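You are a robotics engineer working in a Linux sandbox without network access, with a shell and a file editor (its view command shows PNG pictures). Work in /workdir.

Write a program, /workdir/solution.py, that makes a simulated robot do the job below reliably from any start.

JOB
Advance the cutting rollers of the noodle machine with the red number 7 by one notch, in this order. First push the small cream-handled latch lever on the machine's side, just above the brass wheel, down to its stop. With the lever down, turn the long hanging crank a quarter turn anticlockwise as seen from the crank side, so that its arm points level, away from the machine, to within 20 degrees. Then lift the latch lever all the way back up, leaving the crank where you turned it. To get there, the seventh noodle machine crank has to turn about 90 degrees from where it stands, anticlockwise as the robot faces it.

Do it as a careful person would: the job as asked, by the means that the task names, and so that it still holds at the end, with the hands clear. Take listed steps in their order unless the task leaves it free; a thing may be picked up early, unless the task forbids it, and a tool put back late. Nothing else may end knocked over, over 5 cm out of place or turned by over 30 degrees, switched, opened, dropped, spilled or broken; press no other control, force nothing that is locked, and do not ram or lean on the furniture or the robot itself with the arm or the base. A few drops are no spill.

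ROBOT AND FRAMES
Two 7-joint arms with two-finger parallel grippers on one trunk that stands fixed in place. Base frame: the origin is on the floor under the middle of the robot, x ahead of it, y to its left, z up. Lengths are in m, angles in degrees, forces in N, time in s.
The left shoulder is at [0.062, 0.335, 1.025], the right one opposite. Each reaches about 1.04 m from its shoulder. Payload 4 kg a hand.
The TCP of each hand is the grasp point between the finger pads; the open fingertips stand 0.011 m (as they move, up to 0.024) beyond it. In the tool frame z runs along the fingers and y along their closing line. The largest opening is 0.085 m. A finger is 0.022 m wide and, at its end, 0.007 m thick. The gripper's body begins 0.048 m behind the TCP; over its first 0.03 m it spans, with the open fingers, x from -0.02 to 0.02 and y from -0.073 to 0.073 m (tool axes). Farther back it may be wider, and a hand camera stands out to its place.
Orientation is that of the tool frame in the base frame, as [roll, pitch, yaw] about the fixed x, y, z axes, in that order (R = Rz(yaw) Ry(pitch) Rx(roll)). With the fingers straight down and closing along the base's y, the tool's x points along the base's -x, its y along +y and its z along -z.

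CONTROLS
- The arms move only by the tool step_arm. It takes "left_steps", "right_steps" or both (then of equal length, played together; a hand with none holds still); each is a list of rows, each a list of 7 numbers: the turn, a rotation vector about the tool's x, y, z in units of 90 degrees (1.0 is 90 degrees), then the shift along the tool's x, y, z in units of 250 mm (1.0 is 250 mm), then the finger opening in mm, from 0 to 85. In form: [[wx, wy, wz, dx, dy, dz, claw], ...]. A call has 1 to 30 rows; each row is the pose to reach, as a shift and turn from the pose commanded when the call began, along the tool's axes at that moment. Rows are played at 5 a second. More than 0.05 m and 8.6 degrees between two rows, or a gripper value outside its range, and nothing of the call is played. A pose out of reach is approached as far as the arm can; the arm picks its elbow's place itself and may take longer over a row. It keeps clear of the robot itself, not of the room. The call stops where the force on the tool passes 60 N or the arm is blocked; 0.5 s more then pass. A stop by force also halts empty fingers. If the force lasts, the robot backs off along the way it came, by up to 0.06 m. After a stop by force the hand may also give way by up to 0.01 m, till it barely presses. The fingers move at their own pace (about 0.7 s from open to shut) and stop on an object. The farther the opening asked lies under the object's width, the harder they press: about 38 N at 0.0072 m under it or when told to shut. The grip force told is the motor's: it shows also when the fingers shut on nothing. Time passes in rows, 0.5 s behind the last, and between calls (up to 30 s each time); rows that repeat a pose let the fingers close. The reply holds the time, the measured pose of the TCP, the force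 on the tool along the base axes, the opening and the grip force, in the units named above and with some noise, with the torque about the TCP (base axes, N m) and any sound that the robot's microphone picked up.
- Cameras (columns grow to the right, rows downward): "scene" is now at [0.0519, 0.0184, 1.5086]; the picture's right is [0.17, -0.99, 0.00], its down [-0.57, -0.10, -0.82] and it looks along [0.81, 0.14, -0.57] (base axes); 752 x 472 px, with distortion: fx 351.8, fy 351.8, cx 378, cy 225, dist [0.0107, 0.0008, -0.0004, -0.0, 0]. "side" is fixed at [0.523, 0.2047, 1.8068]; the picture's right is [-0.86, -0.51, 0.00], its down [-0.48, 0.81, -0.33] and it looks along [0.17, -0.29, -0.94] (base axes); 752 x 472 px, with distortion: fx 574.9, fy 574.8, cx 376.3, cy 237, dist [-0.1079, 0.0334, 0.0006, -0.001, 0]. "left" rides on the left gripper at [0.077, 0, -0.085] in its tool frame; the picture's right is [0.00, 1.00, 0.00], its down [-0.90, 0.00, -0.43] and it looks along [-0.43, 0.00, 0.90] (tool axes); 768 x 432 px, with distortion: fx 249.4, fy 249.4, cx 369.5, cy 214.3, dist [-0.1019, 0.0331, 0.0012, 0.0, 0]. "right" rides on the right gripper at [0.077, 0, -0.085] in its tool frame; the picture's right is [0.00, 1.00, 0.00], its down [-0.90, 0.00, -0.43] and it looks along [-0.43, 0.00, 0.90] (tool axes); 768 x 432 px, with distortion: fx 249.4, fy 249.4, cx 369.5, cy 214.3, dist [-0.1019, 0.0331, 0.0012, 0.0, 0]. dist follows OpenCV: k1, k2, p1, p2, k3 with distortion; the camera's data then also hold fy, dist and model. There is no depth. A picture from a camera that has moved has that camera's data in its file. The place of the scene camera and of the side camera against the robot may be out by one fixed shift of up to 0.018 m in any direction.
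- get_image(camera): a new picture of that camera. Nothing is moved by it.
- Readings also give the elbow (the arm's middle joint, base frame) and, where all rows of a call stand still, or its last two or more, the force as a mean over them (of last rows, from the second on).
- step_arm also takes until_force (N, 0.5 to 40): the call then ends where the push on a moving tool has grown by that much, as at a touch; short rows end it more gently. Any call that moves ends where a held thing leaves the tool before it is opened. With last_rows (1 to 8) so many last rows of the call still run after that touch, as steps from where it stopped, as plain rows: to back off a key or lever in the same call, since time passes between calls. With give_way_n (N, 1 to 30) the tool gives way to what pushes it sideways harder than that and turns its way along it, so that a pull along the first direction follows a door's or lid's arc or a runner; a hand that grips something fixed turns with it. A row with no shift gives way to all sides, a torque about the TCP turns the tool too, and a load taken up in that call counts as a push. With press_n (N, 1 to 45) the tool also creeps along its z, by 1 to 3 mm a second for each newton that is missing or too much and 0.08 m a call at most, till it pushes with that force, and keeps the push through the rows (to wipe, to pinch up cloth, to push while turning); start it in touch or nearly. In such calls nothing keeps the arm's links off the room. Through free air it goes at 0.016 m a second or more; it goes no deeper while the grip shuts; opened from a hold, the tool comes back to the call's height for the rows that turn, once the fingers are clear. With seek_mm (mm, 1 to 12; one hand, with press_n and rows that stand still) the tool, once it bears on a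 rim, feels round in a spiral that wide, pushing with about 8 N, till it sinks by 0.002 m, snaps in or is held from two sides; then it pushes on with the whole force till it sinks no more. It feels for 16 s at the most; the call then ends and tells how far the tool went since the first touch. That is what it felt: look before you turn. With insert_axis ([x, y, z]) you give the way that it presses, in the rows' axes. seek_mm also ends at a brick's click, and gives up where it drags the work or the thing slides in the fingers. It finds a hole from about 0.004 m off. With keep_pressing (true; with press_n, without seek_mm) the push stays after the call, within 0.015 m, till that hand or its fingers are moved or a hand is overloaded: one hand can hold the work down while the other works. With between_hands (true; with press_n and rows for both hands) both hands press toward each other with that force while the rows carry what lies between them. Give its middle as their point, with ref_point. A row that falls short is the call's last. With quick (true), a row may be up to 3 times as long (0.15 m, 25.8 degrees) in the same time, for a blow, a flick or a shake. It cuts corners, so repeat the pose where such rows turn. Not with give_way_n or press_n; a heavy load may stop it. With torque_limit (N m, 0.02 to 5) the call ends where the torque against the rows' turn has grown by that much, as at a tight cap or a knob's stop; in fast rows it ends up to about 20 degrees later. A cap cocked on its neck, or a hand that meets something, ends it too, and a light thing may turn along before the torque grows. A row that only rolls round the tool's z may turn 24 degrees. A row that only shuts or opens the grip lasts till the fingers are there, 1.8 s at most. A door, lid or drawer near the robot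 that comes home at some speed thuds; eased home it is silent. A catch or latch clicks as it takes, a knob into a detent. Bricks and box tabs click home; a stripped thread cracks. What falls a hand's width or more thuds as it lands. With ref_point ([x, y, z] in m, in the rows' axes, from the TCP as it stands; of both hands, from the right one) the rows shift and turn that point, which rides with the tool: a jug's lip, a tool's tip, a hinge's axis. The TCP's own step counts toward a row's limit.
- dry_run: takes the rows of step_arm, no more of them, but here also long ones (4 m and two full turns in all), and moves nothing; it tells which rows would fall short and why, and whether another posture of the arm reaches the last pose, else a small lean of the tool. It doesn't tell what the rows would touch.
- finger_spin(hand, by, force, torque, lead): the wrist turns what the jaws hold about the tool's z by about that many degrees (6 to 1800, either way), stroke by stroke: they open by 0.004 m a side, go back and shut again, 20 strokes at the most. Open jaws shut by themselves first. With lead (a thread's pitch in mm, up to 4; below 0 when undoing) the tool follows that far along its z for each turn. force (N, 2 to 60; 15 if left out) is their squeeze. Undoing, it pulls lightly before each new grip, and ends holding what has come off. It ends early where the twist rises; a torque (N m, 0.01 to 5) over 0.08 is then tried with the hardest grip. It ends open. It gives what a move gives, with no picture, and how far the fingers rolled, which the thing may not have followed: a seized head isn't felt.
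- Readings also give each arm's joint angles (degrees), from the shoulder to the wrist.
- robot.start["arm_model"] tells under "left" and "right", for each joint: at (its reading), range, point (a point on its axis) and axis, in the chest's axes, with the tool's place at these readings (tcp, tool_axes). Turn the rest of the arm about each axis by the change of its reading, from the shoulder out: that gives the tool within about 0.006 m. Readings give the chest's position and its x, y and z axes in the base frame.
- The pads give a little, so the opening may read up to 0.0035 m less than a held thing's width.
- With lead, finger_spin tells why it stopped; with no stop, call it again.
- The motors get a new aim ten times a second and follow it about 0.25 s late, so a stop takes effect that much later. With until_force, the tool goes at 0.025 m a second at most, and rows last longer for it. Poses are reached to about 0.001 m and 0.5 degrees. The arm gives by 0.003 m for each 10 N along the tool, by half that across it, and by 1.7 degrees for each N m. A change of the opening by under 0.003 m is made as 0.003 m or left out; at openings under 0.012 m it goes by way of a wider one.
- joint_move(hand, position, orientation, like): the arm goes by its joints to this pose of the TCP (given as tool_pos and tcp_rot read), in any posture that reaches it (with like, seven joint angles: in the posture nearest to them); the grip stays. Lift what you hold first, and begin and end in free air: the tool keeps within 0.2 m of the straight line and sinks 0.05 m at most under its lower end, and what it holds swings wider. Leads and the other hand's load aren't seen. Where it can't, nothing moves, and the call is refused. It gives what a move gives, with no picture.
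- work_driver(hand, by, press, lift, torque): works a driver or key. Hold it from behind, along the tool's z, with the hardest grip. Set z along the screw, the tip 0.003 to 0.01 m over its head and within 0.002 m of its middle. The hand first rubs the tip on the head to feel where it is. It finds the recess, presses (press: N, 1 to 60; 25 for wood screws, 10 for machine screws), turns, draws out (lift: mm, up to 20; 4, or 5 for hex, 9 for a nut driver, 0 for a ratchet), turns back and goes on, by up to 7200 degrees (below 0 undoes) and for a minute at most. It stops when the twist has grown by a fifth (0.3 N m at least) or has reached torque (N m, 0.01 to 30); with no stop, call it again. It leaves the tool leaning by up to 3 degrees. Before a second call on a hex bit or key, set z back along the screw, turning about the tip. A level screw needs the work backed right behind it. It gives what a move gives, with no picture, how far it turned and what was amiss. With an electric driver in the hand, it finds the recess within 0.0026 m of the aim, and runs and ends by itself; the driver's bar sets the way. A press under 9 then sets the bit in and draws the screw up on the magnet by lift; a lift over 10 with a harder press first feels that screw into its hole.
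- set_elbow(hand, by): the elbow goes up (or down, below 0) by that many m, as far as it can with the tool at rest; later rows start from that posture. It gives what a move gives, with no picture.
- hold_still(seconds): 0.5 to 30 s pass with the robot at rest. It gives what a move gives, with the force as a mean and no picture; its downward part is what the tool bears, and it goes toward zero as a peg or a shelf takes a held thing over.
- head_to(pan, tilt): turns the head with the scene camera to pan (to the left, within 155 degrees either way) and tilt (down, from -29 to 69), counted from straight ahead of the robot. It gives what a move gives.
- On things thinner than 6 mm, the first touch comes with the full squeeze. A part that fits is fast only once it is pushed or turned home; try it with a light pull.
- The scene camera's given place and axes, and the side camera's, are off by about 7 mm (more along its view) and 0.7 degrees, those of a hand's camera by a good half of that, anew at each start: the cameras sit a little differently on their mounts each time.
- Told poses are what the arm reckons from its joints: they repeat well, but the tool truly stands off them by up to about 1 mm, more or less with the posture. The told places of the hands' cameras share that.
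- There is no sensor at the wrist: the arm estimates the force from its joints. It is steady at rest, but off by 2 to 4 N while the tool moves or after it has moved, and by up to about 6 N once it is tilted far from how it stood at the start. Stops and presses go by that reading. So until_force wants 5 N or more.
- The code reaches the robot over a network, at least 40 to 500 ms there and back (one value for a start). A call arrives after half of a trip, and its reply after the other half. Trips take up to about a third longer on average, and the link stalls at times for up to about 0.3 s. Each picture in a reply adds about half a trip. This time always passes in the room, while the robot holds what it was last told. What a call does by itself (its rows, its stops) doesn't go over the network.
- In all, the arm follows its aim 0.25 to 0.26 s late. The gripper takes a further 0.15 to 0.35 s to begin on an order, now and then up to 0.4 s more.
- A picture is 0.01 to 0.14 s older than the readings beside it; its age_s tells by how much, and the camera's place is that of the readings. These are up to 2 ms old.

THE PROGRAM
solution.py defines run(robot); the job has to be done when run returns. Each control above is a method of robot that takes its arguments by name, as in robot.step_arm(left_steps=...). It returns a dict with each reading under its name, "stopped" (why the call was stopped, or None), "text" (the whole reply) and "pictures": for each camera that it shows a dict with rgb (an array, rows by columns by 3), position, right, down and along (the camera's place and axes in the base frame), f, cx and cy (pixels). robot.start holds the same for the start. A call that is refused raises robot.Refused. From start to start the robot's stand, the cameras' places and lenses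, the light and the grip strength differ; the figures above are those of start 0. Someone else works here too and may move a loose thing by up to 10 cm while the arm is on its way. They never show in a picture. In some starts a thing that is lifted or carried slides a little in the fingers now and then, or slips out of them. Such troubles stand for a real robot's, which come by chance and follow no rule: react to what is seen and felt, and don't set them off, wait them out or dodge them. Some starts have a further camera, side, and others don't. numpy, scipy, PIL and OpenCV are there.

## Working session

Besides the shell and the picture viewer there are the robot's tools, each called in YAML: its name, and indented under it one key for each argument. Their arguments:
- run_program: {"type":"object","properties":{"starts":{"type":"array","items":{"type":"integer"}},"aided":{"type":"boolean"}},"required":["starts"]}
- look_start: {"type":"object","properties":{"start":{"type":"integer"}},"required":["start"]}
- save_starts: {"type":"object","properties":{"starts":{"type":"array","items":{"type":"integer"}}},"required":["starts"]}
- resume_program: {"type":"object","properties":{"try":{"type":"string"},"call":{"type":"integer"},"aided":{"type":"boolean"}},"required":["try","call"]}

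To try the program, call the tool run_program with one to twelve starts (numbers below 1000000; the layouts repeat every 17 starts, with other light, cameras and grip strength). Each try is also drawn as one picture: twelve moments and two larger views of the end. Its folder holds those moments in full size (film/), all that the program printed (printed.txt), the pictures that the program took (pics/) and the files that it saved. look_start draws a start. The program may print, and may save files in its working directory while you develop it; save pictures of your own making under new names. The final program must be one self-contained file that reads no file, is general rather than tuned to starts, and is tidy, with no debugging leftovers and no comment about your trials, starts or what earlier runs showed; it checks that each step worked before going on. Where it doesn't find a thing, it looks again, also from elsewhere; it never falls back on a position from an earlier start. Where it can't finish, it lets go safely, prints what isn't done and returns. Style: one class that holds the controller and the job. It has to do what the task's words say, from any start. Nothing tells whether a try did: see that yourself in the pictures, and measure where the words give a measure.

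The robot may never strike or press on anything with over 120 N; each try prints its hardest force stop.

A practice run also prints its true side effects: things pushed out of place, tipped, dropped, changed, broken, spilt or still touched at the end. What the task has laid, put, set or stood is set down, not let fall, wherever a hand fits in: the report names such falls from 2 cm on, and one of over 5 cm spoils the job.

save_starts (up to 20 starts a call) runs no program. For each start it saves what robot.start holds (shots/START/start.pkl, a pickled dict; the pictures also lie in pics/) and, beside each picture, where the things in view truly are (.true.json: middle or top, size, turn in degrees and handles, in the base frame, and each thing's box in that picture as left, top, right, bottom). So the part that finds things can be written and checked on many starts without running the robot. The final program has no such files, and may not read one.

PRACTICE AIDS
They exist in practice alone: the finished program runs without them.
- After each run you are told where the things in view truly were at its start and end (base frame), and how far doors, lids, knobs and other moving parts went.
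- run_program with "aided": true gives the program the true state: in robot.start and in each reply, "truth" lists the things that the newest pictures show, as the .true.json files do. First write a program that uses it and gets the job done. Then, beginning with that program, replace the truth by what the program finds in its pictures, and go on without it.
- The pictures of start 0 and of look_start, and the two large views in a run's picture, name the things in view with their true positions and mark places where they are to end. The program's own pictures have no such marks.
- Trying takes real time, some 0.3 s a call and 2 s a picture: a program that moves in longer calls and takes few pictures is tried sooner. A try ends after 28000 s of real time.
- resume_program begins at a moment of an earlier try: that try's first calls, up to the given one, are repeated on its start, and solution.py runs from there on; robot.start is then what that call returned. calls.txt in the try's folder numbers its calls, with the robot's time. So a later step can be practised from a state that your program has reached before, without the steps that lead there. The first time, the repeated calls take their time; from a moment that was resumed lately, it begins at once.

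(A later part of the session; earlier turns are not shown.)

View /workdir/tmp/scenes0.png

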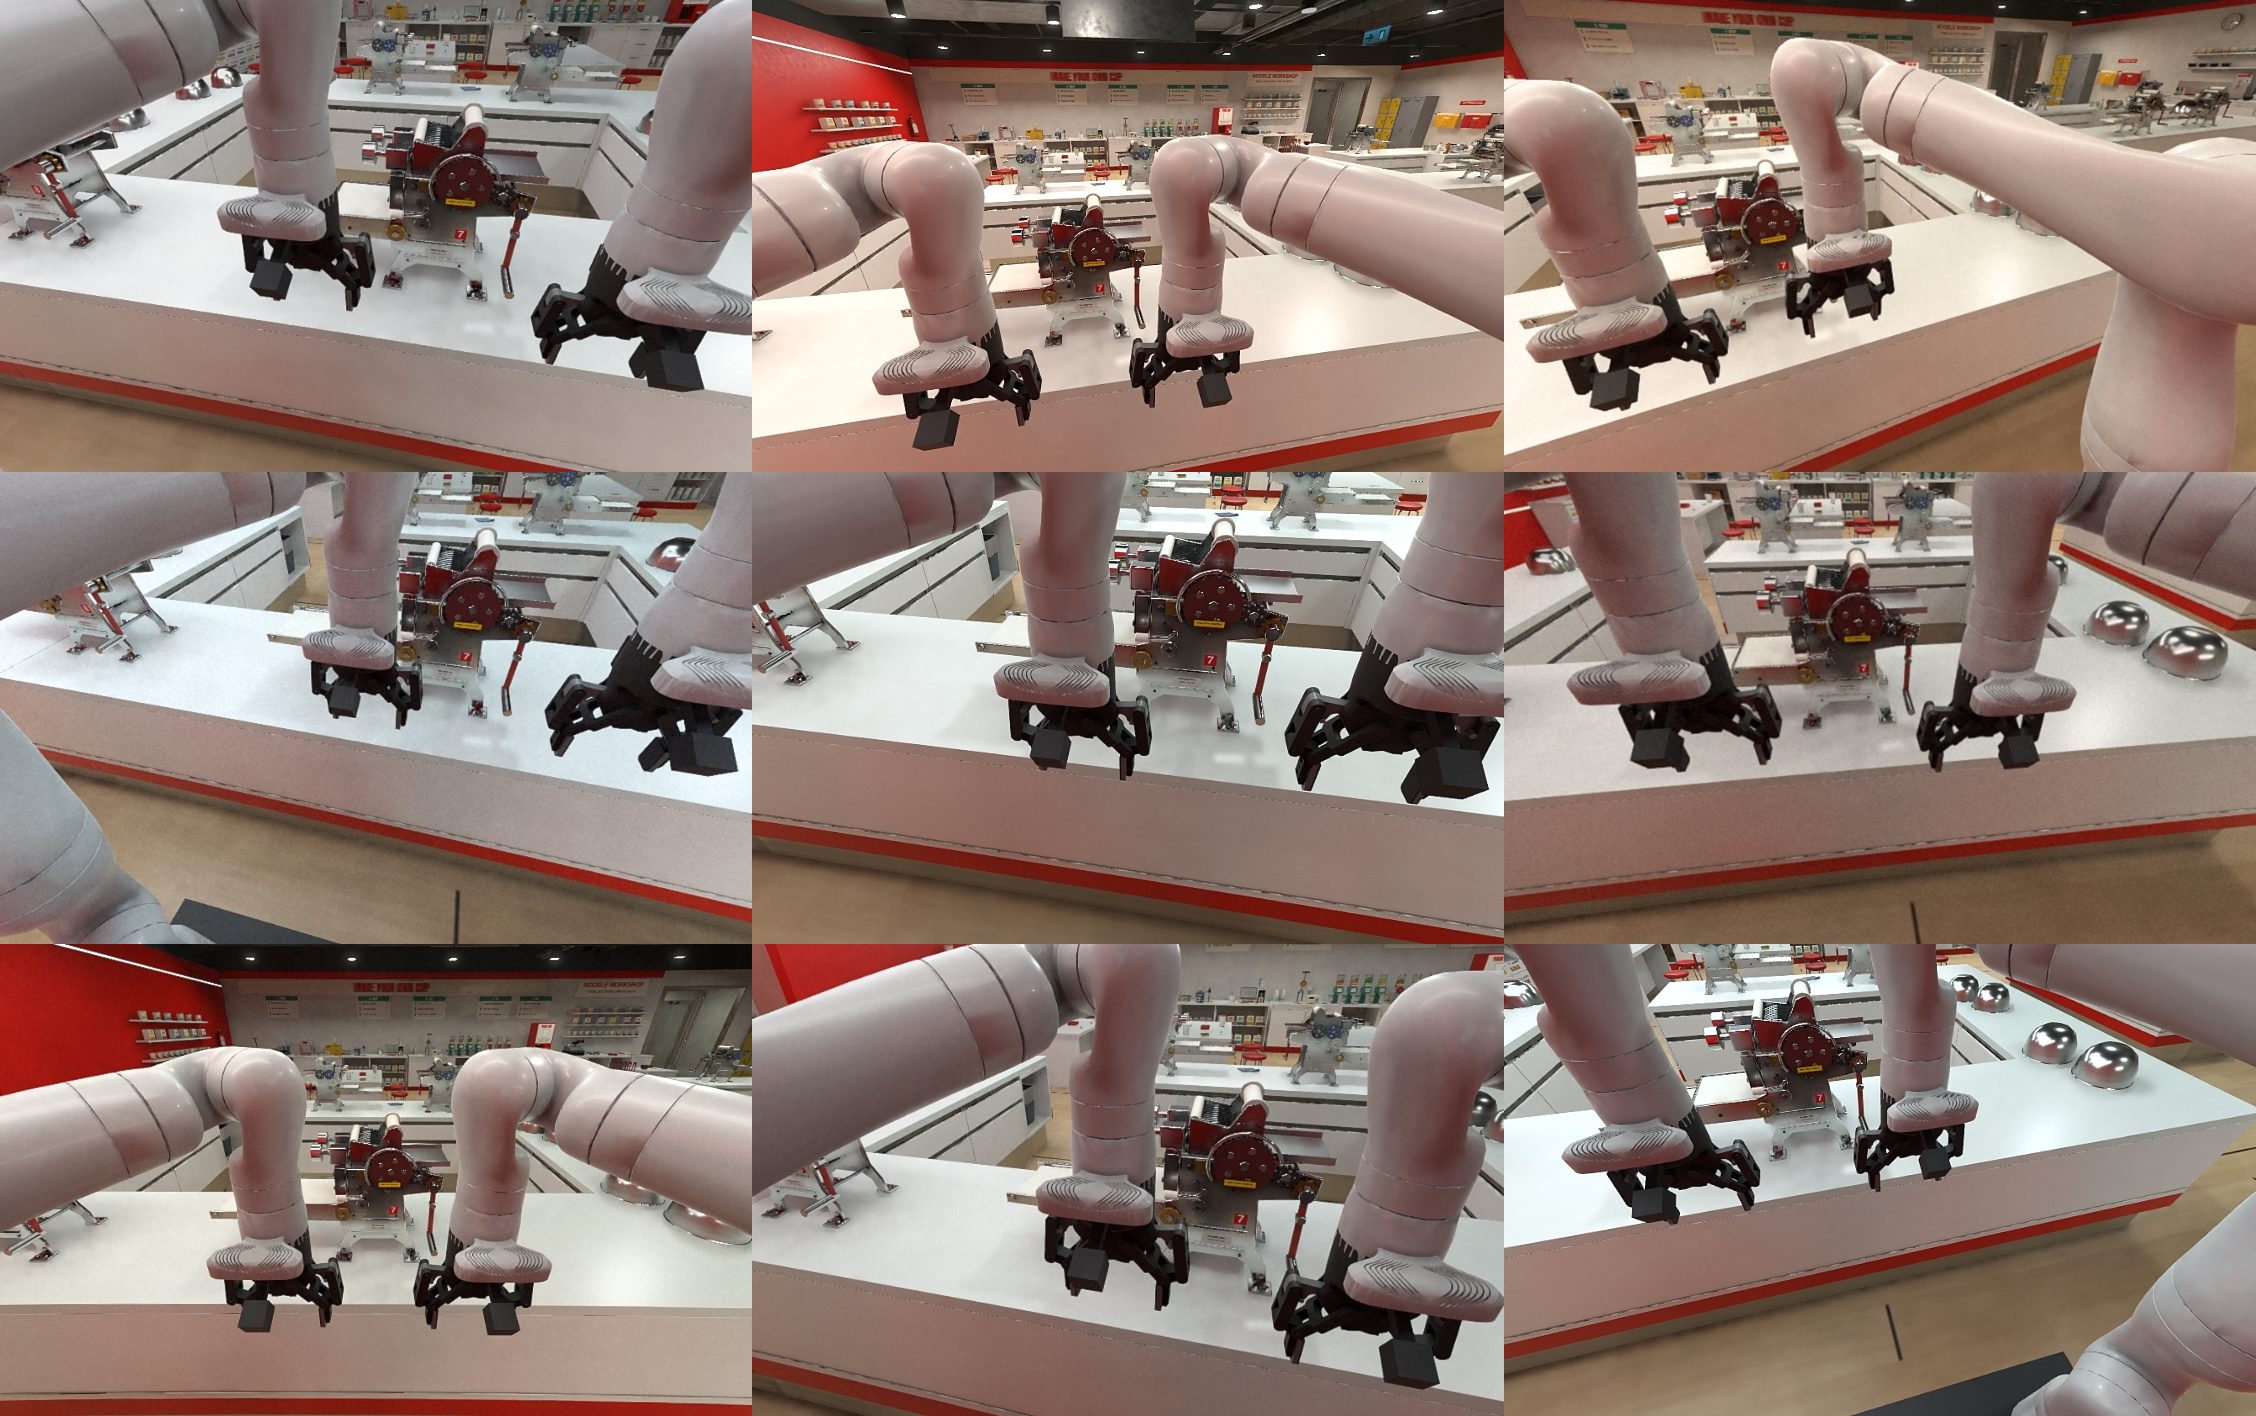

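View /workdir/tmp/z0.png

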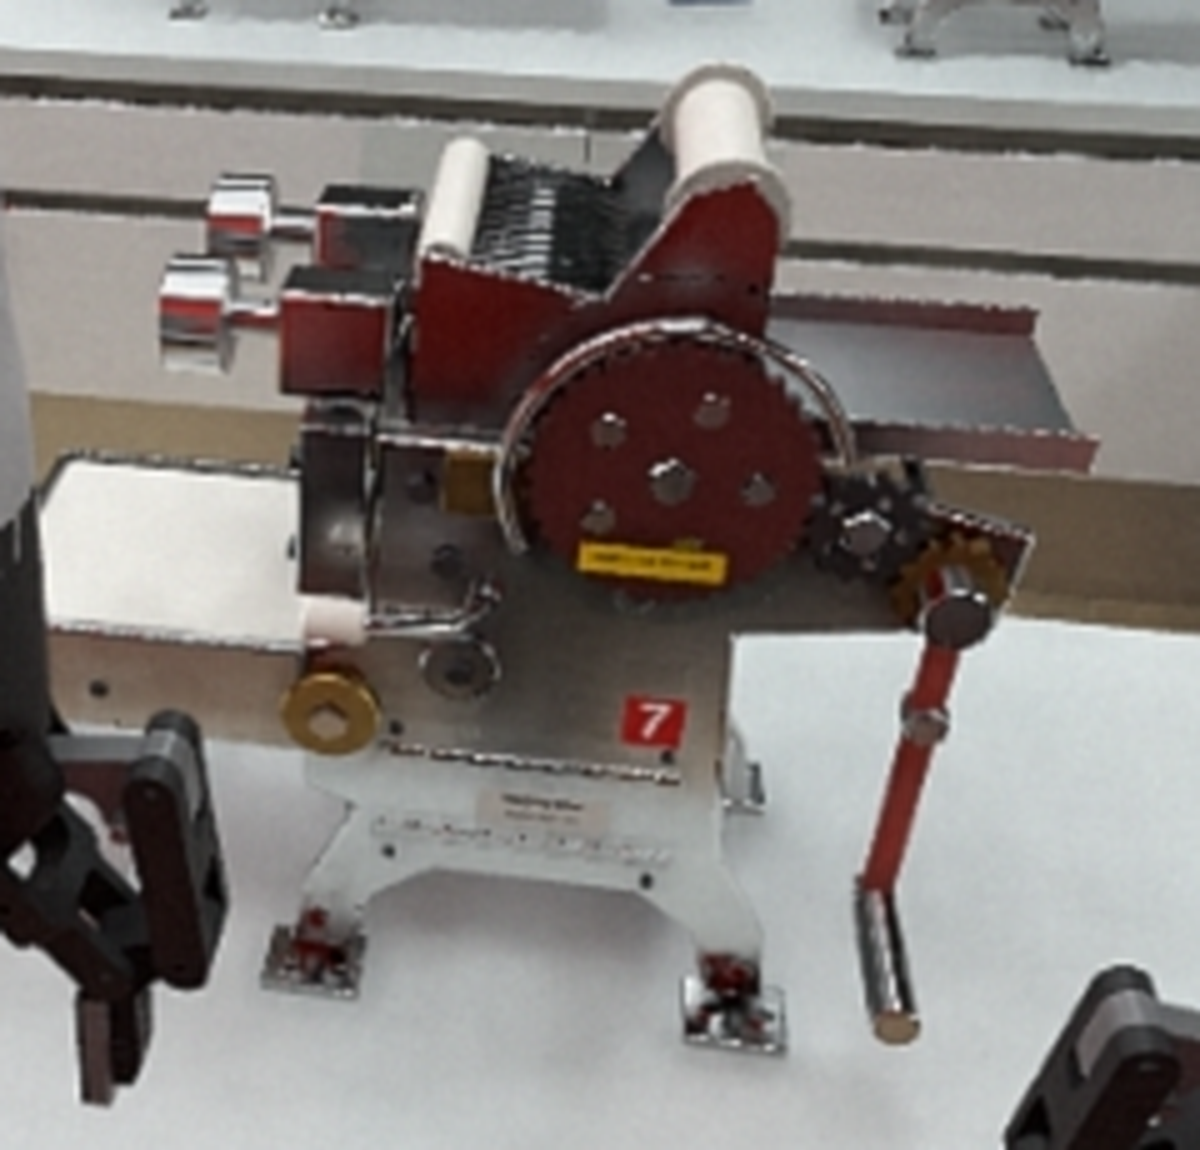

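View /workdir/tmp/z1.png

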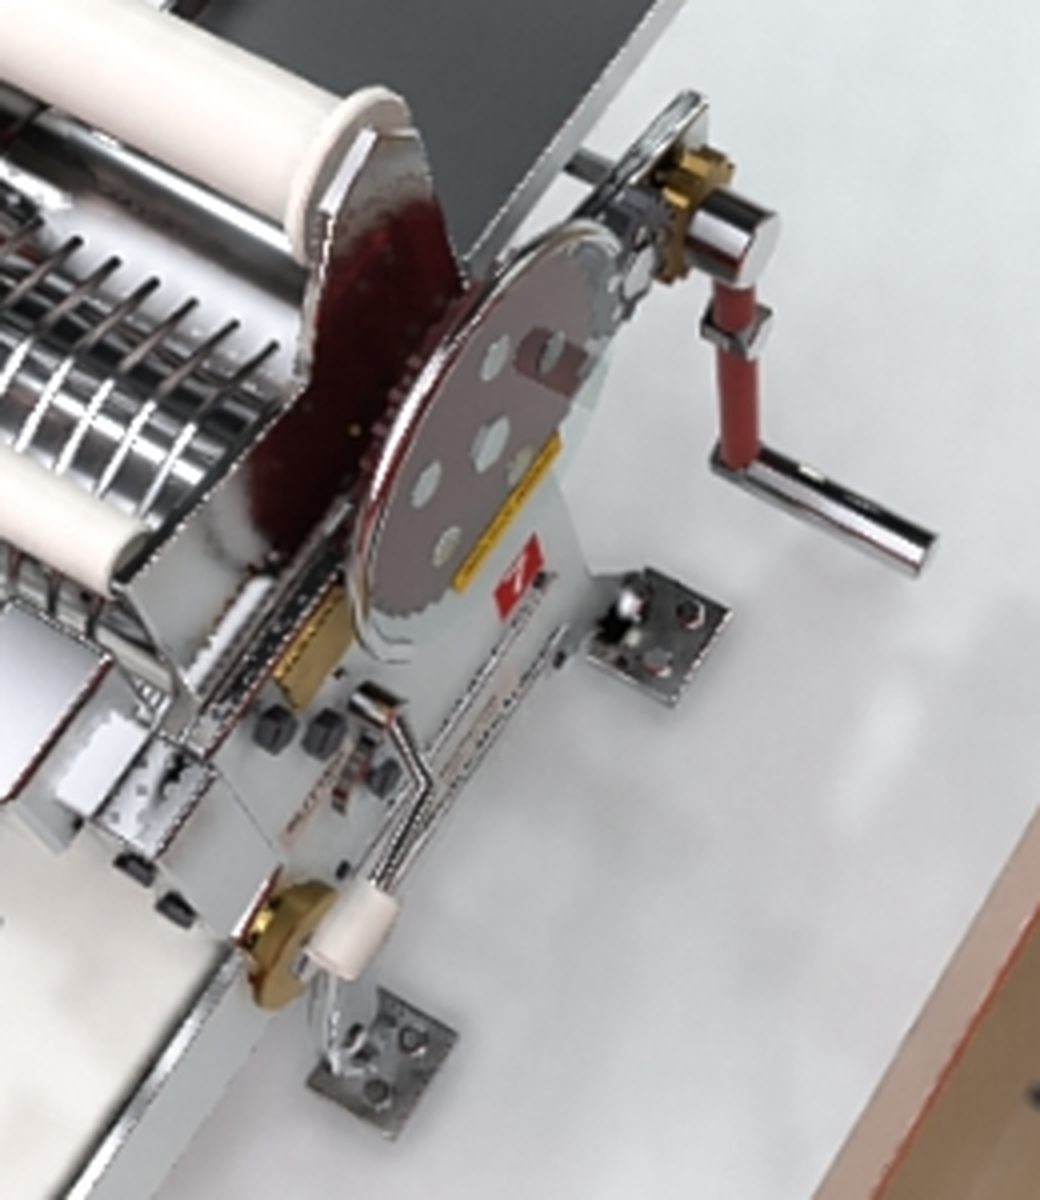

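```bash
cd /workdir; cat > kin.py <<'E'
import numpy as np, pickle
from scipy.spatial.transform import Rotation as Rot
from scipy.optimize import least_squares
S=pickle.load(open('/workdir/shots/0/start.pkl','rb'))
def fk(hand,q):
    m=S['arm_model'][hand]; R=np.eye(3); t=np.zeros(3); pts=[]
    for a,p,q0,qi in zip(m['axis'],m['point'],m['at'],q):
        a=np.array(a);p=np.array(p); pts.append(R@p+t+[0,0,1.025])
        Ri=Rot.from_rotvec(a/np.linalg.norm(a)*np.radians(qi-q0)).as_matrix()
        t=R@(p-Ri@p)+t; R=R@Ri
    return R@np.array(m['tcp'])+t+[0,0,1.025], R@np.array(m['tool_axes']).T, pts
def ik(hand,p,R,q0):
    m=S['arm_model'][hand]; lo,hi=np.array(m['range']).T
    def f(q):
        a,B,_=fk(hand,q)
        return np.r_[(a-p)*1000,Rot.from_matrix(B@R.T).as_rotvec()*300,(q-q0)*0.01]
    r=least_squares(f,np.clip(q0,lo+.1,hi-.1),bounds=(lo,hi))
    return r.x,np.linalg.norm(r.fun[:6])
def frame(pitch,roll,yaw=0):
    B=np.array([[0,0,1],[0,-1,0],[1,0,0.]]).T
    return Rot.from_euler('z',yaw,degrees=True).as_matrix()@Rot.from_euler('y',pitch,degrees=True).as_matrix()@B@Rot.from_euler('z',roll,degrees=True).as_matrix()
E
python3 -c "
from kin import *
np.set_printoptions(precision=2,suppress=True,linewidth=200)
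print(frame(0,0), frame(0,90))
for hand,s in (('left',1),('right',-1)):
  q0=np.array(S['arm_model'][hand]['at']); q0[6]=-32
  for p,pi,ro in (((0.5,0.15*s,1.1),30,0),((0.5,0.15*s,1.1),10,0),((0.55,0.15*s,1.05),10,0),((0.6,0.11*s,1.06),0,0),((0.76,0.11*s,1.06),0,0),((0.86,0.11*s,1.06),0,0),((0.72,0.17*s,.915),20,0),((0.62,0.17*s,.95),20,0),((0.72,0.345*s,1.09),0,0),((0.62,0.345*s,1.09),0,0)):
    q,e=ik(hand,np.array(p),frame(pi,ro),q0); print(hand,p,pi,ro,q,round(e,2),fk(hand,q)[2][3])
"

```

```text
[[ 0.  0.  1.]
 [ 0. -1.  0.]
 [ 1.  0.  0.]] [[ 0.  0.  1.]
 [-1. -0.  0.]
 [ 0. -1.  0.]]
left (0.5, 0.15, 1.1) 30 0 [  32.32    0.29  -13.74  127.08   87.04   38.69 -113.56] 0.01 [0.06 0.33 1.45]
left (0.5, 0.15, 1.1) 10 0 [  21.11   15.91  -37.79  141.03  118.21   74.93 -151.89] 0.01 [0.17 0.3  1.43]
left (0.55, 0.15, 1.05) 10 0 [   9.12   34.08  -47.25  138.9   129.73   88.56 -152.07] 0.01 [0.29 0.3  1.38]
left (0.6, 0.11, 1.06) 0 0 [  17.65   42.4   -35.92  129.91  138.51   96.4  -153.92] 0.01 [0.33 0.25 1.34]
left (0.76, 0.11, 1.06) 0 0 [ 56.56  49.83  42.43 107.32 -30.14 -48.5  -12.76] 0.01 [0.24 0.06 1.29]
left (0.86, 0.11, 1.06) 0 0 [ 47.37  56.62  41.92  88.01 -29.   -38.   -12.17] 0.01 [0.3  0.07 1.25]
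left (0.72, 0.17, 0.915) 20 0 [ 43.68  48.81  29.53 116.34 -17.94 -44.81 -16.09] 0.01 [0.29 0.11 1.3 ]
left (0.62, 0.17, 0.95) 20 0 [ 53.63  39.44  31.71 132.84 -23.1  -50.61 -14.11] 0.01 [0.23 0.12 1.35]
left (0.72, 0.345, 1.09) 0 0 [  6.33  32.83  12.17 124.51   4.25 -67.26  -8.22] 0.01 [0.29 0.31 1.38]
left (0.62, 0.345, 1.09) 0 0 [  4.96  27.3   11.32 142.39   5.2  -79.74  -6.12] 0.01 [0.25 0.32 1.4 ]
right (0.5, -0.15, 1.1) 30 0 [  25.44    0.49  -20.6   126.89   87.12   38.74 -113.55] 0.01 [ 0.06 -0.33  1.45]
right (0.5, -0.15, 1.1) 10 0 [  15.56   17.57  -44.92  140.88  117.91   77.53 -150.51] 0.01 [ 0.18 -0.3   1.43]
right (0.55, -0.15, 1.05) 10 0 [   7.09   35.57  -50.5   138.84  129.76   90.48 -150.53] 0.01 [ 0.3  -0.31  1.37]
right (0.6, -0.11, 1.06) 0 0 [  15.81   43.46  -38.7   129.84  139.05   97.83 -152.31] 0.01 [ 0.34 -0.26  1.33]
right (0.76, -0.11, 1.06) 0 0 [   5.87   50.19  -36.55  105.21  151.66   76.44 -141.75] 0.01 [ 0.38 -0.3   1.3 ]
right (0.86, -0.11, 1.06) 0 0 [ 44.01  54.65  35.28  87.88 -30.31 -40.34  -5.88] 0.01 [ 0.31 -0.09  1.27]
right (0.72, -0.17, 0.915) 20 0 [ 40.79  47.85  25.21 116.25 -19.86 -45.89 -11.87] 0.01 [ 0.3  -0.13  1.31]
right (0.62, -0.17, 0.95) 20 0 [  -5.95   51.51  -53.37  130.65  141.16   83.93 -140.74] 0.01 [ 0.38 -0.37  1.29]
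right (0.72, -0.345, 1.09) 0 0 [  2.45  32.65   6.93 124.37   3.68 -67.09  -5.17] 0.01 [ 0.29 -0.33  1.38]
right (0.62, -0.345, 1.09) 0 0 [  0.68  27.2    5.76 142.24   4.52 -79.55  -3.46] 0.01 [ 0.25 -0.33  1.4 ]
```

```bash
cd /workdir; python3 -c "
from kin import *
np.set_printoptions(precision=2,suppress=True,linewidth=200)
for hand,s in (('left',1),('right',-1)):
  qs=np.array(S['arm_model'][hand]['at'])
  q0=np.array([10,20,0,130,-20,-55,0.])
  for p,pi,ro,yaw in (((0.55,0.2*s,1.1),15,0,-10*s),((0.52,0.2*s,1.1),15,0,-20*s),((0.55,0.2*s,1.1),0,0,-20*s),((0.55,0.2*s,1.05),10,0,-15*s),((0.6,0.11*s,1.06),0,0,0),((0.76,0.11*s,1.06),0,0,0),((0.76,0.11*s,1.06),0,90,0),((0.76,0.11*s,1.06),0,-90,0),((0.72,0.17*s,.915),20,0,0),((0.62,0.17*s,.95),20,0,0),((0.72,0.345*s,1.09),0,0,0),((0.62,0.345*s,1.09),0,0,0)):
    q,e=ik(hand,np.array(p),frame(pi,ro,yaw),q0); 
    path=np.array([fk(hand,qs+(q-qs)*t)[0] for t in np.linspace(0,1,21)])
    print(hand,p,pi,ro,q,round(e,2),fk(hand,q)[2][3],path.min(0),path.max(0))
"

```

```text
left (0.55, 0.2, 1.1) 15 0 [ 16.14   5.57  -5.67 141.51 -16.99 -43.12  10.03] 0.0 [0.1  0.32 1.44] [0.34 0.08 1.07] [0.56 0.2  1.21]
left (0.52, 0.2, 1.1) 15 0 [-22.6    3.04 -31.84 145.    14.75 -42.99  -6.51] 0.06 [0.08 0.34 1.45] [0.34 0.15 1.07] [0.56 0.2  1.21]
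left (0.55, 0.2, 1.1) 0 0 [-45.27  55.36 -84.31 145.    -9.43 -74.12  58.24] 19.03 [0.29 0.58 1.27] [0.34 0.01 0.97] [0.57 0.2  1.21]
left (0.55, 0.2, 1.05) 10 0 [-36.83  54.2  -84.59 145.   -26.55 -80.7   59.49] 15.87 [0.32 0.54 1.28] [ 0.34 -0.04  0.98] [0.57 0.2  1.21]
left (0.6, 0.11, 1.06) 0 0 [ 39.59  36.1   -5.16 130.78 -44.15 -82.56  11.37] 0.0 [0.25 0.18 1.37] [ 0.34 -0.08  1.02] [0.62 0.16 1.21]
left (0.76, 0.11, 1.06) 0 0 [ 29.24  43.34   0.02 106.23 -32.98 -63.76  16.  ] 0.0 [0.31 0.19 1.33] [ 0.34 -0.04  1.05] [0.76 0.16 1.21]
left (0.76, 0.11, 1.06) 0 90 [ 50.88  46.91  32.92 107.11 -31.86 -52.17  84.98] 0.0 [0.26 0.09 1.31] [0.34 0.   1.01] [0.76 0.16 1.21]
left (0.76, 0.11, 1.06) 0 -90 [ 12.18  46.94 -25.95 105.54 -30.31 -72.67 -58.73] 0.0 [0.36 0.27 1.31] [ 0.34 -0.07  1.06] [0.76 0.16 1.21]
left (0.72, 0.17, 0.915) 20 0 [ 23.14  45.75  -0.14 115.55 -27.66 -53.11   9.21] 0.0 [0.34 0.22 1.32] [0.34 0.01 0.92] [0.72 0.17 1.21]
left (0.62, 0.17, 0.95) 20 0 [ 28.23  36.49  -3.03 131.91 -34.   -61.11   8.49] 0.0 [0.28 0.22 1.36] [ 0.34 -0.01  0.94] [0.63 0.17 1.21]
left (0.72, 0.345, 1.09) 0 0 [ -0.27  32.62   3.24 124.27   3.26 -66.96  -3.02] 0.0 [0.29 0.34 1.38] [0.34 0.14 1.06] [0.74 0.34 1.21]
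left (0.62, 0.345, 1.09) 0 0 [ -1.1   27.19   3.42 142.18   4.22 -79.46  -2.34] 0.0 [0.25 0.34 1.4 ] [0.34 0.14 1.03] [0.67 0.34 1.21]
right (0.55, -0.2, 1.1) 15 0 [ 16.14   5.58  -5.66 141.53 -16.97 -43.14  10.01] 0.0 [ 0.1  -0.32  1.44] [ 0.34 -0.2   1.06] [ 0.55 -0.09  1.17]
right (0.52, -0.2, 1.1) 15 0 [-23.19   3.08 -32.41 145.    14.76 -42.99  -6.46] 0.06 [ 0.08 -0.34  1.45] [ 0.34 -0.2   1.06] [ 0.55 -0.16  1.17]
right (0.55, -0.2, 1.1) 0 0 [-45.26  54.73 -83.68 145.    -9.04 -73.9   57.36] 19.14 [ 0.29 -0.58  1.27] [ 0.34 -0.2   0.97] [ 0.57 -0.02  1.17]
right (0.55, -0.2, 1.05) 10 0 [-36.83  53.72 -84.14 145.   -26.37 -80.36  58.93] 16.0 [ 0.32 -0.54  1.28] [ 0.34 -0.2   0.98] [0.56 0.02 1.17]
right (0.6, -0.11, 1.06) 0 0 [ 39.58  36.12  -5.16 130.79 -44.14 -82.58  11.36] 0.0 [ 0.25 -0.18  1.37] [ 0.34 -0.17  1.02] [0.62 0.06 1.17]
right (0.76, -0.11, 1.06) 0 0 [ 29.23  43.35   0.01 106.24 -32.97 -63.78  15.99] 0.0 [ 0.31 -0.19  1.33] [ 0.34 -0.17  1.05] [0.76 0.02 1.17]
right (0.76, -0.11, 1.06) 0 90 [ 12.19  46.95 -25.95 105.55 -30.3  -72.68 -58.73] 0.0 [ 0.36 -0.27  1.31] [ 0.34 -0.17  1.06] [0.76 0.05 1.17]
right (0.76, -0.11, 1.06) 0 -90 [ 50.87  46.91  32.92 107.12 -31.85 -52.18  84.97] 0.0 [ 0.26 -0.09  1.31] [ 0.34 -0.17  1.  ] [ 0.76 -0.02  1.17]
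right (0.72, -0.17, 0.915) 20 0 [ 23.14  45.76  -0.14 115.57 -27.65 -53.13   9.2 ] 0.0 [ 0.34 -0.22  1.32] [ 0.34 -0.17  0.92] [ 0.72 -0.03  1.17]
right (0.62, -0.17, 0.95) 20 0 [ 28.22  36.51  -3.03 131.93 -33.99 -61.14   8.48] 0.0 [ 0.28 -0.22  1.36] [ 0.34 -0.17  0.94] [ 0.62 -0.01  1.17]
right (0.72, -0.345, 1.09) 0 0 [ -0.28  32.64   3.24 124.27   3.28 -66.98  -3.03] 0.0 [ 0.29 -0.34  1.38] [ 0.34 -0.34  1.05] [ 0.73 -0.15  1.17]
right (0.62, -0.345, 1.09) 0 0 [ -1.12  27.21   3.43 142.18   4.24 -79.48  -2.34] 0.0 [ 0.25 -0.34  1.4 ] [ 0.34 -0.34  1.02] [ 0.66 -0.15  1.17]
```

```bash
cd /workdir; cat > base.py <<'E'
import numpy as np, pickle, cv2
from scipy.spatial.transform import Rotation as Rot

def frame(pitch,roll,yaw=0):
    B=np.array([[0,0,1],[0,-1,0],[1,0,0.]]).T
    return Rot.from_euler('z',yaw,degrees=True).as_matrix()@Rot.from_euler('y',pitch,degrees=True).as_matrix()@B@Rot.from_euler('z',roll,degrees=True).as_matrix()

class C:
    def __init__(s,robot):
        s.r=robot; s.last=robot.start; s.claw={'left':85,'right':85}; s.log=[]
    def note(s,rep,tag):
        s.last=rep
        print(tag,'t',rep['time_s'],'stop',rep['stopped'],list(rep.get('pictures',{})))
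        for h in ('left','right'):
            if h+'_tool_pos' in rep:
                print('   ',h,rep[h+'_tool_pos'],rep[h+'_tcp_rot'],'F',rep[h+'_wrist_force'],'T',rep[h+'_ft_torque'],'w',rep[h+'_gripper_width'],rep[h+'_finger_force'],rep[h+'_joint angles'])
        if rep.get('truth'): print('    truth',[(t['name'][23:],t.get('now')) for t in (rep['truth']['things'] if isinstance(rep['truth'],dict) else rep['truth'])])
        s.log.append((tag,rep))
        return rep
    def pose(s,h):
        return np.array(s.last[h+'_tool_pos']),Rot.from_euler('xyz',s.last[h+'_tcp_rot'],degrees=True).as_matrix()
    def rows(s,h,poses,claw=None):
        p0,R0=s.pose(h)
        if claw is not None: s.claw[h]=claw
        return [[*map(float,Rot.from_matrix(R0.T@R).as_rotvec()/(np.pi/2)),*map(float,R0.T@(p-p0)/0.25),s.claw[h]] for p,R in poses]
    def line(s,h,p,R,n):
        p0,R0=s.pose(h); w=Rot.from_matrix(R0.T@R).as_rotvec()
        return [(p0+(np.array(p)-p0)*t,R0@Rot.from_rotvec(w*t).as_matrix()) for t in np.arange(1,n+1)/n]
    def count(s,h,p,R,step):
        p0,R0=s.pose(h)
        return int(max(1,np.ceil(np.linalg.norm(np.array(p)-p0)/step),np.ceil(np.degrees(Rot.from_matrix(R0.T@R).magnitude())/8)))
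    def go(s,tag,step=0.03,claw=None,kw={},**t):
        n=max(s.count(h,*v,step) for h,v in t.items())
        return s.note(s.r.step_arm(**{h+'_steps':s.rows(h,s.line(h,*v,n),claw) for h,v in t.items()},**kw),tag)
    def jm(s,h,p,R,like):
        return s.note(s.r.joint_move(hand=h,position=list(map(float,p)),orientation=list(map(float,Rot.from_matrix(R).as_euler('xyz',degrees=True))),like=like),'jm')
    def pic(s,cam,tag):
        rep=s.r.get_image(camera=cam); print(tag,list(rep)); s.log.append((tag,rep)); return rep
    def save(s):
        pickle.dump(s.log,open('log.pkl','wb'))
E
cat base.py > solution.py; cat >> solution.py <<'E'

def run(robot):
    c=C(robot)
    print(robot.start.get('truth'))
    tr=robot.start['truth']; tr=tr['things'] if isinstance(tr,dict) else tr
    X=[t for t in tr if 'lever' in t['name']][0]['pivot'][0]
    try:
        rep=c.go('out',left=([.38,.31,1.2],c.pose('left')[1]),right=([.38,-.31,1.2],c.pose('right')[1]))
        print(rep['text'])
        rep=c.note(robot.head_to(pan=0,tilt=33),'head')
        print(rep['text'])
        c.jm('left',[.55,.2,1.1],frame(15,0,-10),[16,6,-6,141,-17,-43,10])
        c.jm('right',[.55,-.2,1.1],frame(15,0,10),[16,6,-6,141,-17,-43,10])
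        c.pic('left','s1');c.pic('right','s1');c.pic('scene','s1')
        c.go('near',left=([X-.17,.11,1.04],frame(0,0)),right=([X-.18,-.17,.97],frame(5,0)))
        c.go('near2',left=([X-.10,.11,1.062],frame(0,90)))
        c.go('near3',left=([X-.10,.11,1.062],frame(0,0)),right=([X-.16,-.17,.915],frame(10,0)))
        c.go('near4',left=([X-.10,.11,1.062],frame(0,-90)))
    finally:
        c.save()
E
```

```text
(no output)
```

run_program:
  starts: [0]
  aided: true

```text
start 0: the program ran to its end; ended at 34 s after 11 calls; force stops 0; side effects: none; picture: runs/002_start0/film.png
truly, at the start (base frame, m): seventh noodle machine slitter lever middle [0.769, 0.085, 1.062], turned to 0.0 degrees (shut 0.0, open 40.0); seventh noodle machine crank middle [0.76, -0.17, 0.988], turned to 0.0 degrees (shut 0.0, open 360.0)
truly, at the end (base frame, m): seventh noodle machine slitter lever middle [0.769, 0.085, 1.062], turned to 0.0 degrees (shut 0.0, open 40.0); seventh noodle machine crank middle [0.76, -0.17, 0.988], turned to 0.0 degrees (shut 0.0, open 360.0); seventh noodle machine crank side gap knob middle [0.842, 0.188, 1.178], turned to 0.0 degrees (shut 0.0, open 180.0); seventh noodle machine slitting roller middle [0.909, 0.076, 1.064], turned to -0.0 degrees (shut 0.0, open 360.0); seventh noodle machine back roller middle [0.905, 0.046, 1.135], turned to 0.0 degrees (shut 0.0, open 360.0); seventh noodle machine feed roller middle [0.892, -0.039, 1.135], turned to -0.0 degrees (shut 0.0, open 360.0); seventh noodle machine idler gear middle [0.797, -0.128, 1.118], turned to 0.0 degrees (shut 0.0, open 360.0); seventh noodle machine gear side gap knob middle [0.958, 0.188, 1.178], turned to 0.0 degrees (shut 0.0, open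 180.0)
truly, parts that move: seventh noodle machine slitter lever turns from 0 (shut) to 40 (open) degrees: 0 at the start, 0 to 0 on the way, 0 at the end; seventh noodle machine crank turns from 0 (shut) to 360 (open) degrees: 0 at the start, 0 to 0 on the way, 0 at the end; seventh noodle machine crank side gap knob turns from 0 (shut) to 180 (open) degrees: 0 at the start, 0 to 0 on the way, 0 at the end; seventh noodle machine slitting roller turns from 0 (shut) to 360 (open) degrees: -0 at the start, -0 to -0 on the way, -0 at the end; seventh noodle machine back roller turns from 0 (shut) to 360 (open) degrees: 0 at the start, 0 to 0 on the way, 0 at the end; seventh noodle machine idler gear turns from 0 (shut) to 360 (open) degrees: 0 at the start, 0 to 0 on the way, 0 at the end; seventh noodle machine gear side gap knob turns from 0 (shut) to 180 (open) degrees: 0 at the start, 0 to 0 on the way, 0 at the end; seventh noodle machine feed roller turns from 0 (shut) to 360 (open) degrees: -0 at the start, -0 to -0 on the way, -0 at the end
 ('crank', 0.0), ('idler gear', 0.0), ('crank side gap knob', 0.0), ('feed roller', -0.0), ('slitting roller', -0.0), ('back roller', 0.0), ('gear side gap knob', 0.0)]
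s1 ['stopped', 'text', 'taken', 'truth', 'pictures']
s1 ['stopped', 'text', 'taken', 'truth', 'pictures']
s1 ['stopped', 'text', 'taken', 'truth', 'pictures']
near t 25.2 stop None []
    left [0.6295, 0.1092, 1.0396] [-53.4, -89.7, -126.6] F [2.2, 4.9, 0.6] T [-0.05, -0.1, -0.43] w 0.0852 0.1 [34.7, 40.8, -7.5, 126.9, -40.4, -83.7, 12.1]
    right [0.6206, -0.1698, 0.9699] [-178.1, -85.3, -2.1] F [-2.9, 0.9, -2.7] T [-0.11, -0.6, -0.35] w 0.0852 0.1 [27.8, 47.8, -6.0, 134.4, -32.3, -89.4, 2.6]
    truth [('slitter lever', 0.0), ('crank', 0.0), ('idler gear', 0.0), ('crank side gap knob', 0.0), ('slitting roller', -0.0), ('back roller', 0.0), ('feed roller', -0.0), ('gear side gap knob', 0.0)]
near2 t 28.2 stop None []
    left [0.7001, 0.1104, 1.0626] [-90.1, 0.1, -90.2] F [2.4, 5.4, 1.2] T [-0.06, -0.02, -0.65] w 0.0852 0.1 [46.3, 40.2, 18.5, 116.9, -35.2, -63.1, 93.9]
    right [0.6204, -0.1698, 0.97] [-178.0, -85.2, -2.2] F [-2.8, 0.6, -2.5] T [-0.11, -0.59, -0.31] w 0.0852 0.1 [27.8, 47.7, -6.1, 134.4, -32.3, -89.2, 2.6]
    truth [('slitter lever', 0.0), ('crank', 0.0), ('crank side gap knob', 0.0), ('slitting roller', -0.0), ('back roller', 0.0), ('idler gear', 0.0), ('feed roller', -0.0), ('gear side gap knob', 0.0)]
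near3 t 31.3 stop None []
    left [0.6995, 0.1103, 1.0608] [77.1, -89.7, 103.0] F [4.6, 4.8, 0.9] T [-0.01, 0.02, -0.51] w 0.0852 0.2 [29.1, 40.2, -6.3, 116.1, -35.8, -72.7, 16.7]
    right [0.6397, -0.1698, 0.9153] [-179.4, -80.2, -0.6] F [-4.0, -0.2, -1.2] T [-0.19, -0.52, -0.15] w 0.0852 0.1 [26.0, 52.7, -5.3, 130.3, -29.6, -84.8, 2.2]
    truth [('slitter lever', 0.0), ('crank', 0.0), ('crank side gap knob', 0.0), ('slitting roller', -0.0), ('back roller', 0.0), ('feed roller', -0.0), ('idler gear', 0.0), ('gear side gap knob', 0.0)]
near4 t 34.3 stop None []
    left [0.7005, 0.11, 1.0622] [90.2, 0.2, 90.1] F [4.1, 5.9, 0.7] T [-0.06, -0.16, -0.56] w 0.0852 0.1 [11.3, 45.0, -32.3, 115.2, -33.1, -81.9, -58.4]
    right [0.6395, -0.1698, 0.9153] [-179.4, -80.2, -0.5] F [-3.8, 0.4, -1.6] T [-0.19, -0.6, -0.26] w 0.0852 0.1 [26.0, 52.6, -5.4, 130.3, -29.5, -84.7, 2.2]
    truth [('slitter lever', 0.0), ('crank', 0.0), ('crank side gap knob', 0.0), ('slitting roller', -0.0), ('back roller', 0.0), ('feed roller', -0.0), ('idler gear', 0.0), ('gear side gap knob', 0.0)]
```

```bash
cd /workdir; ls -R runs/002_start0; cat runs/002_start0/calls.txt; head -c 5000 runs/002_start0/printed.txt
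```

```text
runs/002_start0:
calls.txt
film
film.png
log.pkl
pics
printed.txt
solution.py

runs/002_start0/film:
00_0s.png
01_0s.png
02_14s.png
03_14s.png
04_23s.png
05_23s.png
06_23s.png
07_23s.png
08_31s.png
09_31s.png
10_34s.png
11_34s.png

runs/002_start0/pics:
000_left.json
000_left.png
000_right.json
000_right.png
000_scene.json
000_scene.png
000_side.json
000_side.png
007_left.json
007_left.png
008_right.json
008_right.png
009_scene.json
009_scene.png
1 3.1 s step_arm
2 4.4 s head_to
3 13.5 s joint_move
4 22.6 s joint_move
5 22.8 s get_image
6 23.0 s get_image
7 23.2 s get_image
8 25.2 s step_arm
9 28.2 s step_arm
10 31.3 s step_arm
11 34.3 s step_arm
[{'name': 'seventh noodle machine slitter lever', 'centre': [0.769, 0.085, 1.062], 'handles': [[0.76, 0.11, 1.062]], 'moves': 'turns', 'axis': [-1.0, 0.0, 0.0], 'pivot': [0.8, 0.04, 1.062], 'now': 0.0, 'shut_open': [0.0, 40.0]}, {'name': 'seventh noodle machine crank', 'centre': [0.76, -0.17, 0.988], 'handles': [[0.723, -0.17, 0.915]], 'moves': 'turns', 'axis': [-1.0, 0.0, 0.0], 'pivot': [0.79, -0.17, 1.09], 'now': 0.0, 'shut_open': [0.0, 360.0]}]
out t 3.1 stop None []
    left [0.3799, 0.3104, 1.2006] [-180.0, 0.0, -180.0] F [1.8, 0.6, 1.4] T [0.02, 0.05, 0.06] w 0.0852 0.1 [-20.5, 2.7, -25.3, 75.7, 1.2, 101.9, 175.4]
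    right [0.3802, -0.3093, 1.1998] [-180.0, 0.0, -180.0] F [0.1, 0.4, -0.8] T [0.04, 0.02, -0.03] w 0.0852 0.0 [-20.1, 2.7, -25.1, 75.8, 1.2, 101.7, 175.3]
    truth [('slitter lever', 0.0), ('crank', 0.0)]
time_s: 3.1
left_tool_pos: [0.3799, 0.3104, 1.2006]
left_tcp_rot: [-180.0, 0.0, -180.0]
left_wrist_force: [1.8, 0.6, 1.4]
left_ft_torque: [0.02, 0.05, 0.06]
left_gripper_width: 0.0852
left_finger_force: 0.1
left_joint angles: [-20.5, 2.7, -25.3, 75.7, 1.2, 101.9, 175.4]
left_elbow: [0.0739, 0.3421, 1.445]
right_tool_pos: [0.3802, -0.3093, 1.1998]
right_tcp_rot: [-180.0, 0.0, -180.0]
right_wrist_force: [0.1, 0.4, -0.8]
right_ft_torque: [0.04, 0.02, -0.03]
right_gripper_width: 0.0852
right_finger_force: 0.0
right_joint angles: [-20.1, 2.7, -25.1, 75.8, 1.2, 101.7, 175.3]
right_elbow: [0.074, -0.3411, 1.445]
left joints allow a turn about the tool's z of: [0.0, -350.0]
right joints allow a turn about the tool's z of: [350.0, 0.0]
chest position: [0.0, 0.0001, 1.0249]
chest axes: [[1.0, 0.0, 0.0], [0.0, 1.0, 0.0], [0.0, 0.0, 1.0]]
head pan, tilt: [9.6, 35.0]
head t 4.4 stop None []
    left [0.3799, 0.3101, 1.2004] [-180.0, 0.0, -180.0] F [1.6, 0.9, 1.2] T [-0.01, 0.02, 0.07] w 0.0852 0.1 [-20.2, 2.7, -25.1, 75.7, 1.2, 101.9, 175.4]
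    right [0.3802, -0.3093, 1.1996] [-180.0, 0.0, -180.0] F [0.2, 0.0, -0.5] T [0.1, 0.02, 0.0] w 0.0852 0.0 [-20.0, 2.7, -25.0, 75.9, 1.2, 101.7, 175.2]
    truth [('slitter lever', 0.0), ('crank', 0.0)]
time_s: 4.4
left_tool_pos: [0.3799, 0.3101, 1.2004]
left_tcp_rot: [-180.0, 0.0, -180.0]
left_wrist_force: [1.6, 0.9, 1.2]
left_ft_torque: [-0.01, 0.02, 0.07]
left_gripper_width: 0.0852
left_finger_force: 0.1
left_joint angles: [-20.2, 2.7, -25.1, 75.7, 1.2, 101.9, 175.4]
left_elbow: [0.0739, 0.3421, 1.445]
right_tool_pos: [0.3802, -0.3093, 1.1996]
right_tcp_rot: [-180.0, 0.0, -180.0]
right_wrist_force: [0.2, 0.0, -0.5]
right_ft_torque: [0.1, 0.02, 0.0]
right_gripper_width: 0.0852
right_finger_force: 0.0
right_joint angles: [-20.0, 2.7, -25.0, 75.9, 1.2, 101.7, 175.2]
right_elbow: [0.074, -0.3411, 1.445]
chest position: [0.0, 0.0001, 1.0249]
chest axes: [[1.0, 0.0, 0.0], [0.0, 1.0, 0.0], [0.0, 0.0, 1.0]]
head pan, tilt: [-0.1, 33.1]
jm t 13.5 stop None []
    left [0.5506, 0.2, 1.1001] [179.4, -75.0, -9.3] F [4.2, 5.0, 1.3] T [-0.21, 0.14, -0.55] w 0.0852 0.1 [12.8, 5.7, -9.3, 141.3, -17.6, -43.2, 10.6]
    right [0.3802, -0.3093, 1.1996] [-180.0, 0.0, 179.9] F [-1.2, -0.2, -0.9] T [0.06, -0.17, -0.06] w 0.0852 0.1 [-20.0, 2.7, -25.0, 75.9, 1.2, 101.7, 175.2]
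    truth [('slitter lever', 0.0), ('crank', 0.0), ('crank side gap knob', 0.0), ('slitting roller', -0.0), ('back roller', 0.0), ('idler gear', 0.0), ('gear side gap knob', 0.0), ('feed roller', -0.0)]
jm t 22.6 stop None []
    left [0.5506, 0.2001, 1.1001] [179.5, -75.0, -9.4] F [3.9, 4.5, 1.1] T [-0.24, 0.11, -0.7] w 0.0852 0.0 [12.8, 5.7, -9.3, 141.3, -17.6, -43.1, 10.6]
    right [0.5502, -0.2001, 1.1001] [179.2, -74.7, 10.8] F [-0.6, -0.2, -3.0] T [0.05, -0.52, -0.21] w 0.0852 0.0 [13.9, 5.4, -8.0, 141.2, -17.6, -42.3, 10.9]
    truth [('slitter lever', 0.0), ('crank', 0.0), ('idler gear', 0.0), ('crank side gap knob', 0.0), ('feed roller', -0.0), ('slitting roller', -0.0), ('back roller', 0.0), ('gear side gap knob', 0.0)]
s1 ['stopped', 'text', 'taken', 'truth', 'pictures']
s1 ['stopped', 'text', 'taken', 'truth', 'pictures']
s1 ['stopped', 'text', 'taken', 'truth', 'pictures']
near t 25.2 stop None []
    left [0.6295, 0.1092, 1.0396] [-53.4, -89.7, -126.6] F [2.2, 4.9, 0.6] T [-0.05, -0.1, -0.43] w 0.0852 0.1 [34.7, 40.8, -7.5, 126.9, -40.4, -83.7, 12.1]
    right [0.6206, -0.1698, 0.9699] [-178.1, -85.3, -2.1] F [-2.9, 0.9, -2.7] T [-0.11, -0.6, -0.35] w 0.0852 0.1 [27.8, 47.8, -6.0, 134.4, -32.3, -89.4, 2.6]
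    truth [('slitter lever', 0.0), ('crank', 0.0), ('idler gear', 0.0), ('crank side gap knob', 0.0), ('slitting roller', -0.0), ('back roller', 0.0), ('feed roller', -0.0), ('gear side gap knob', 0.0)]
near2 t 28.2 stop None []
    left [0.7001, 0.1104, 1.0626] [-90.1, 0.1, -90.2] F [2.4, 5.4, 1.2] T [-0.06, -0.02, -0.65] w 0.0852 0.1 [46.3, 40.2, 18.5, 116.9, -35.2, -63.1, 93.9]
    right [0.6204, -0.1698, 0.97] [-178.0, -85.2, -2.2] F [-2.8, 0.6, -2.5] T [-0.11, -0.59, -0.31] w 0.0852 0.1 [27.8, 47.7, -6.1, 134.4, -32.3, -89.2, 2.6]
    truth [('slitter lever', 0.0), ('crank', 0.0), ('cra
```

View /workdir/runs/002_start0/film.png

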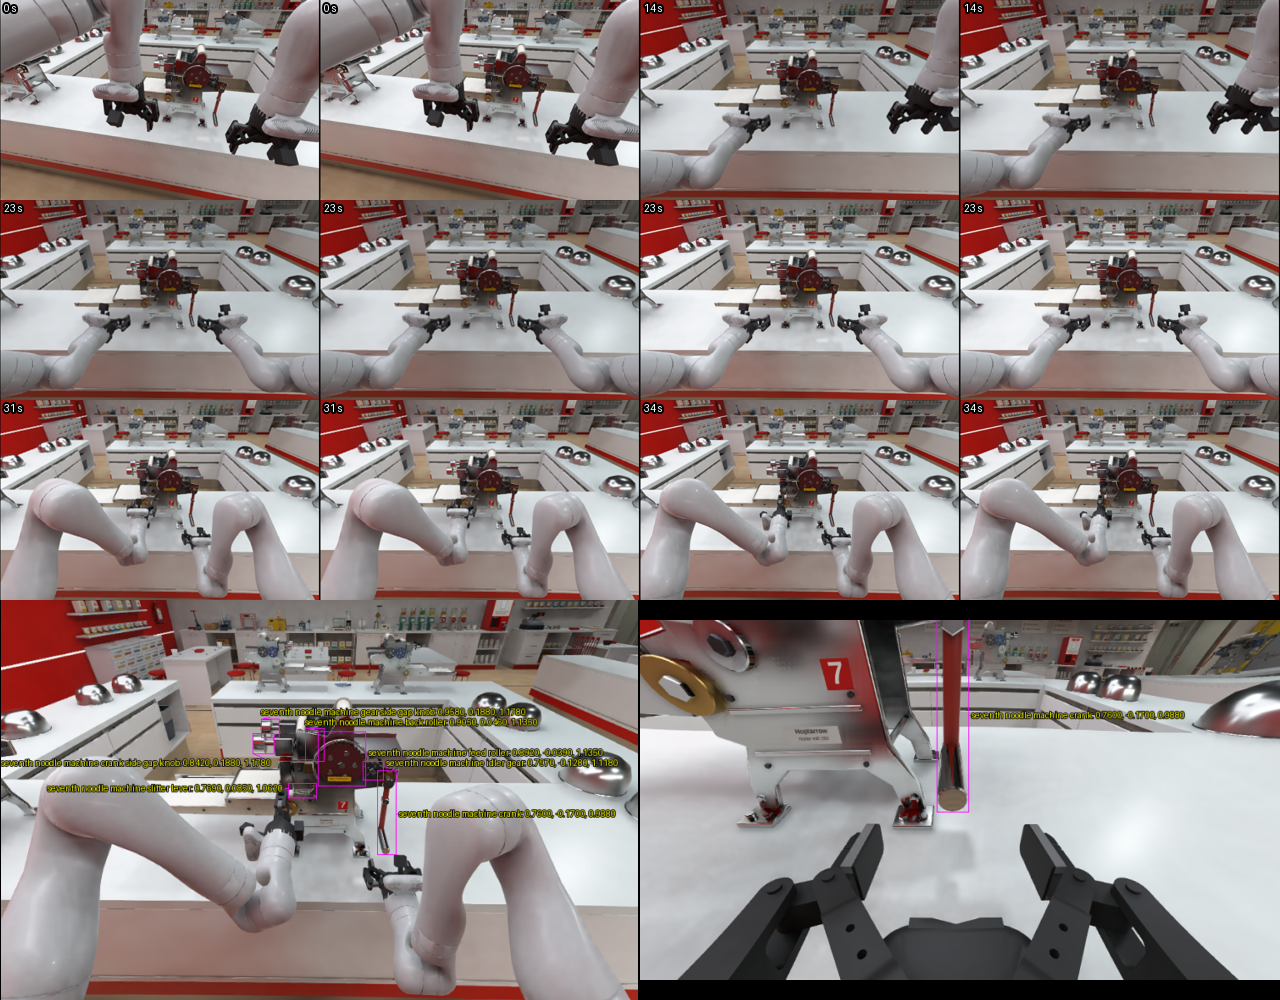

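```bash
cd /workdir; python3 -c "
from PIL import Image
a=Image.open('runs/002_start0/pics/007_left.png').resize((1536,864),Image.LANCZOS); b=Image.open('runs/002_start0/pics/008_right.png').resize((1536,864),Image.LANCZOS)
m=Image.new('RGB',(1536,1728)); m.paste(a,(0,0)); m.paste(b,(0,864)); m.save('tmp/a.png')
"; cat runs/002_start0/pics/007_left.json
```

```text
{"position": [0.4889, 0.2109, 1.1964], "right": [-0.1715, -0.9852, 0.0028], "down": [-0.6405, 0.1093, -0.7602], "along": [0.7486, -0.1321, -0.6497], "f": 249.4, "cx": 369.5, "cy": 214.3, "fy": 249.4, "dist": [-0.1019, 0.0331, 0.0012, 0.0, 0], "model": "radial", "age_s": 0.12}
```

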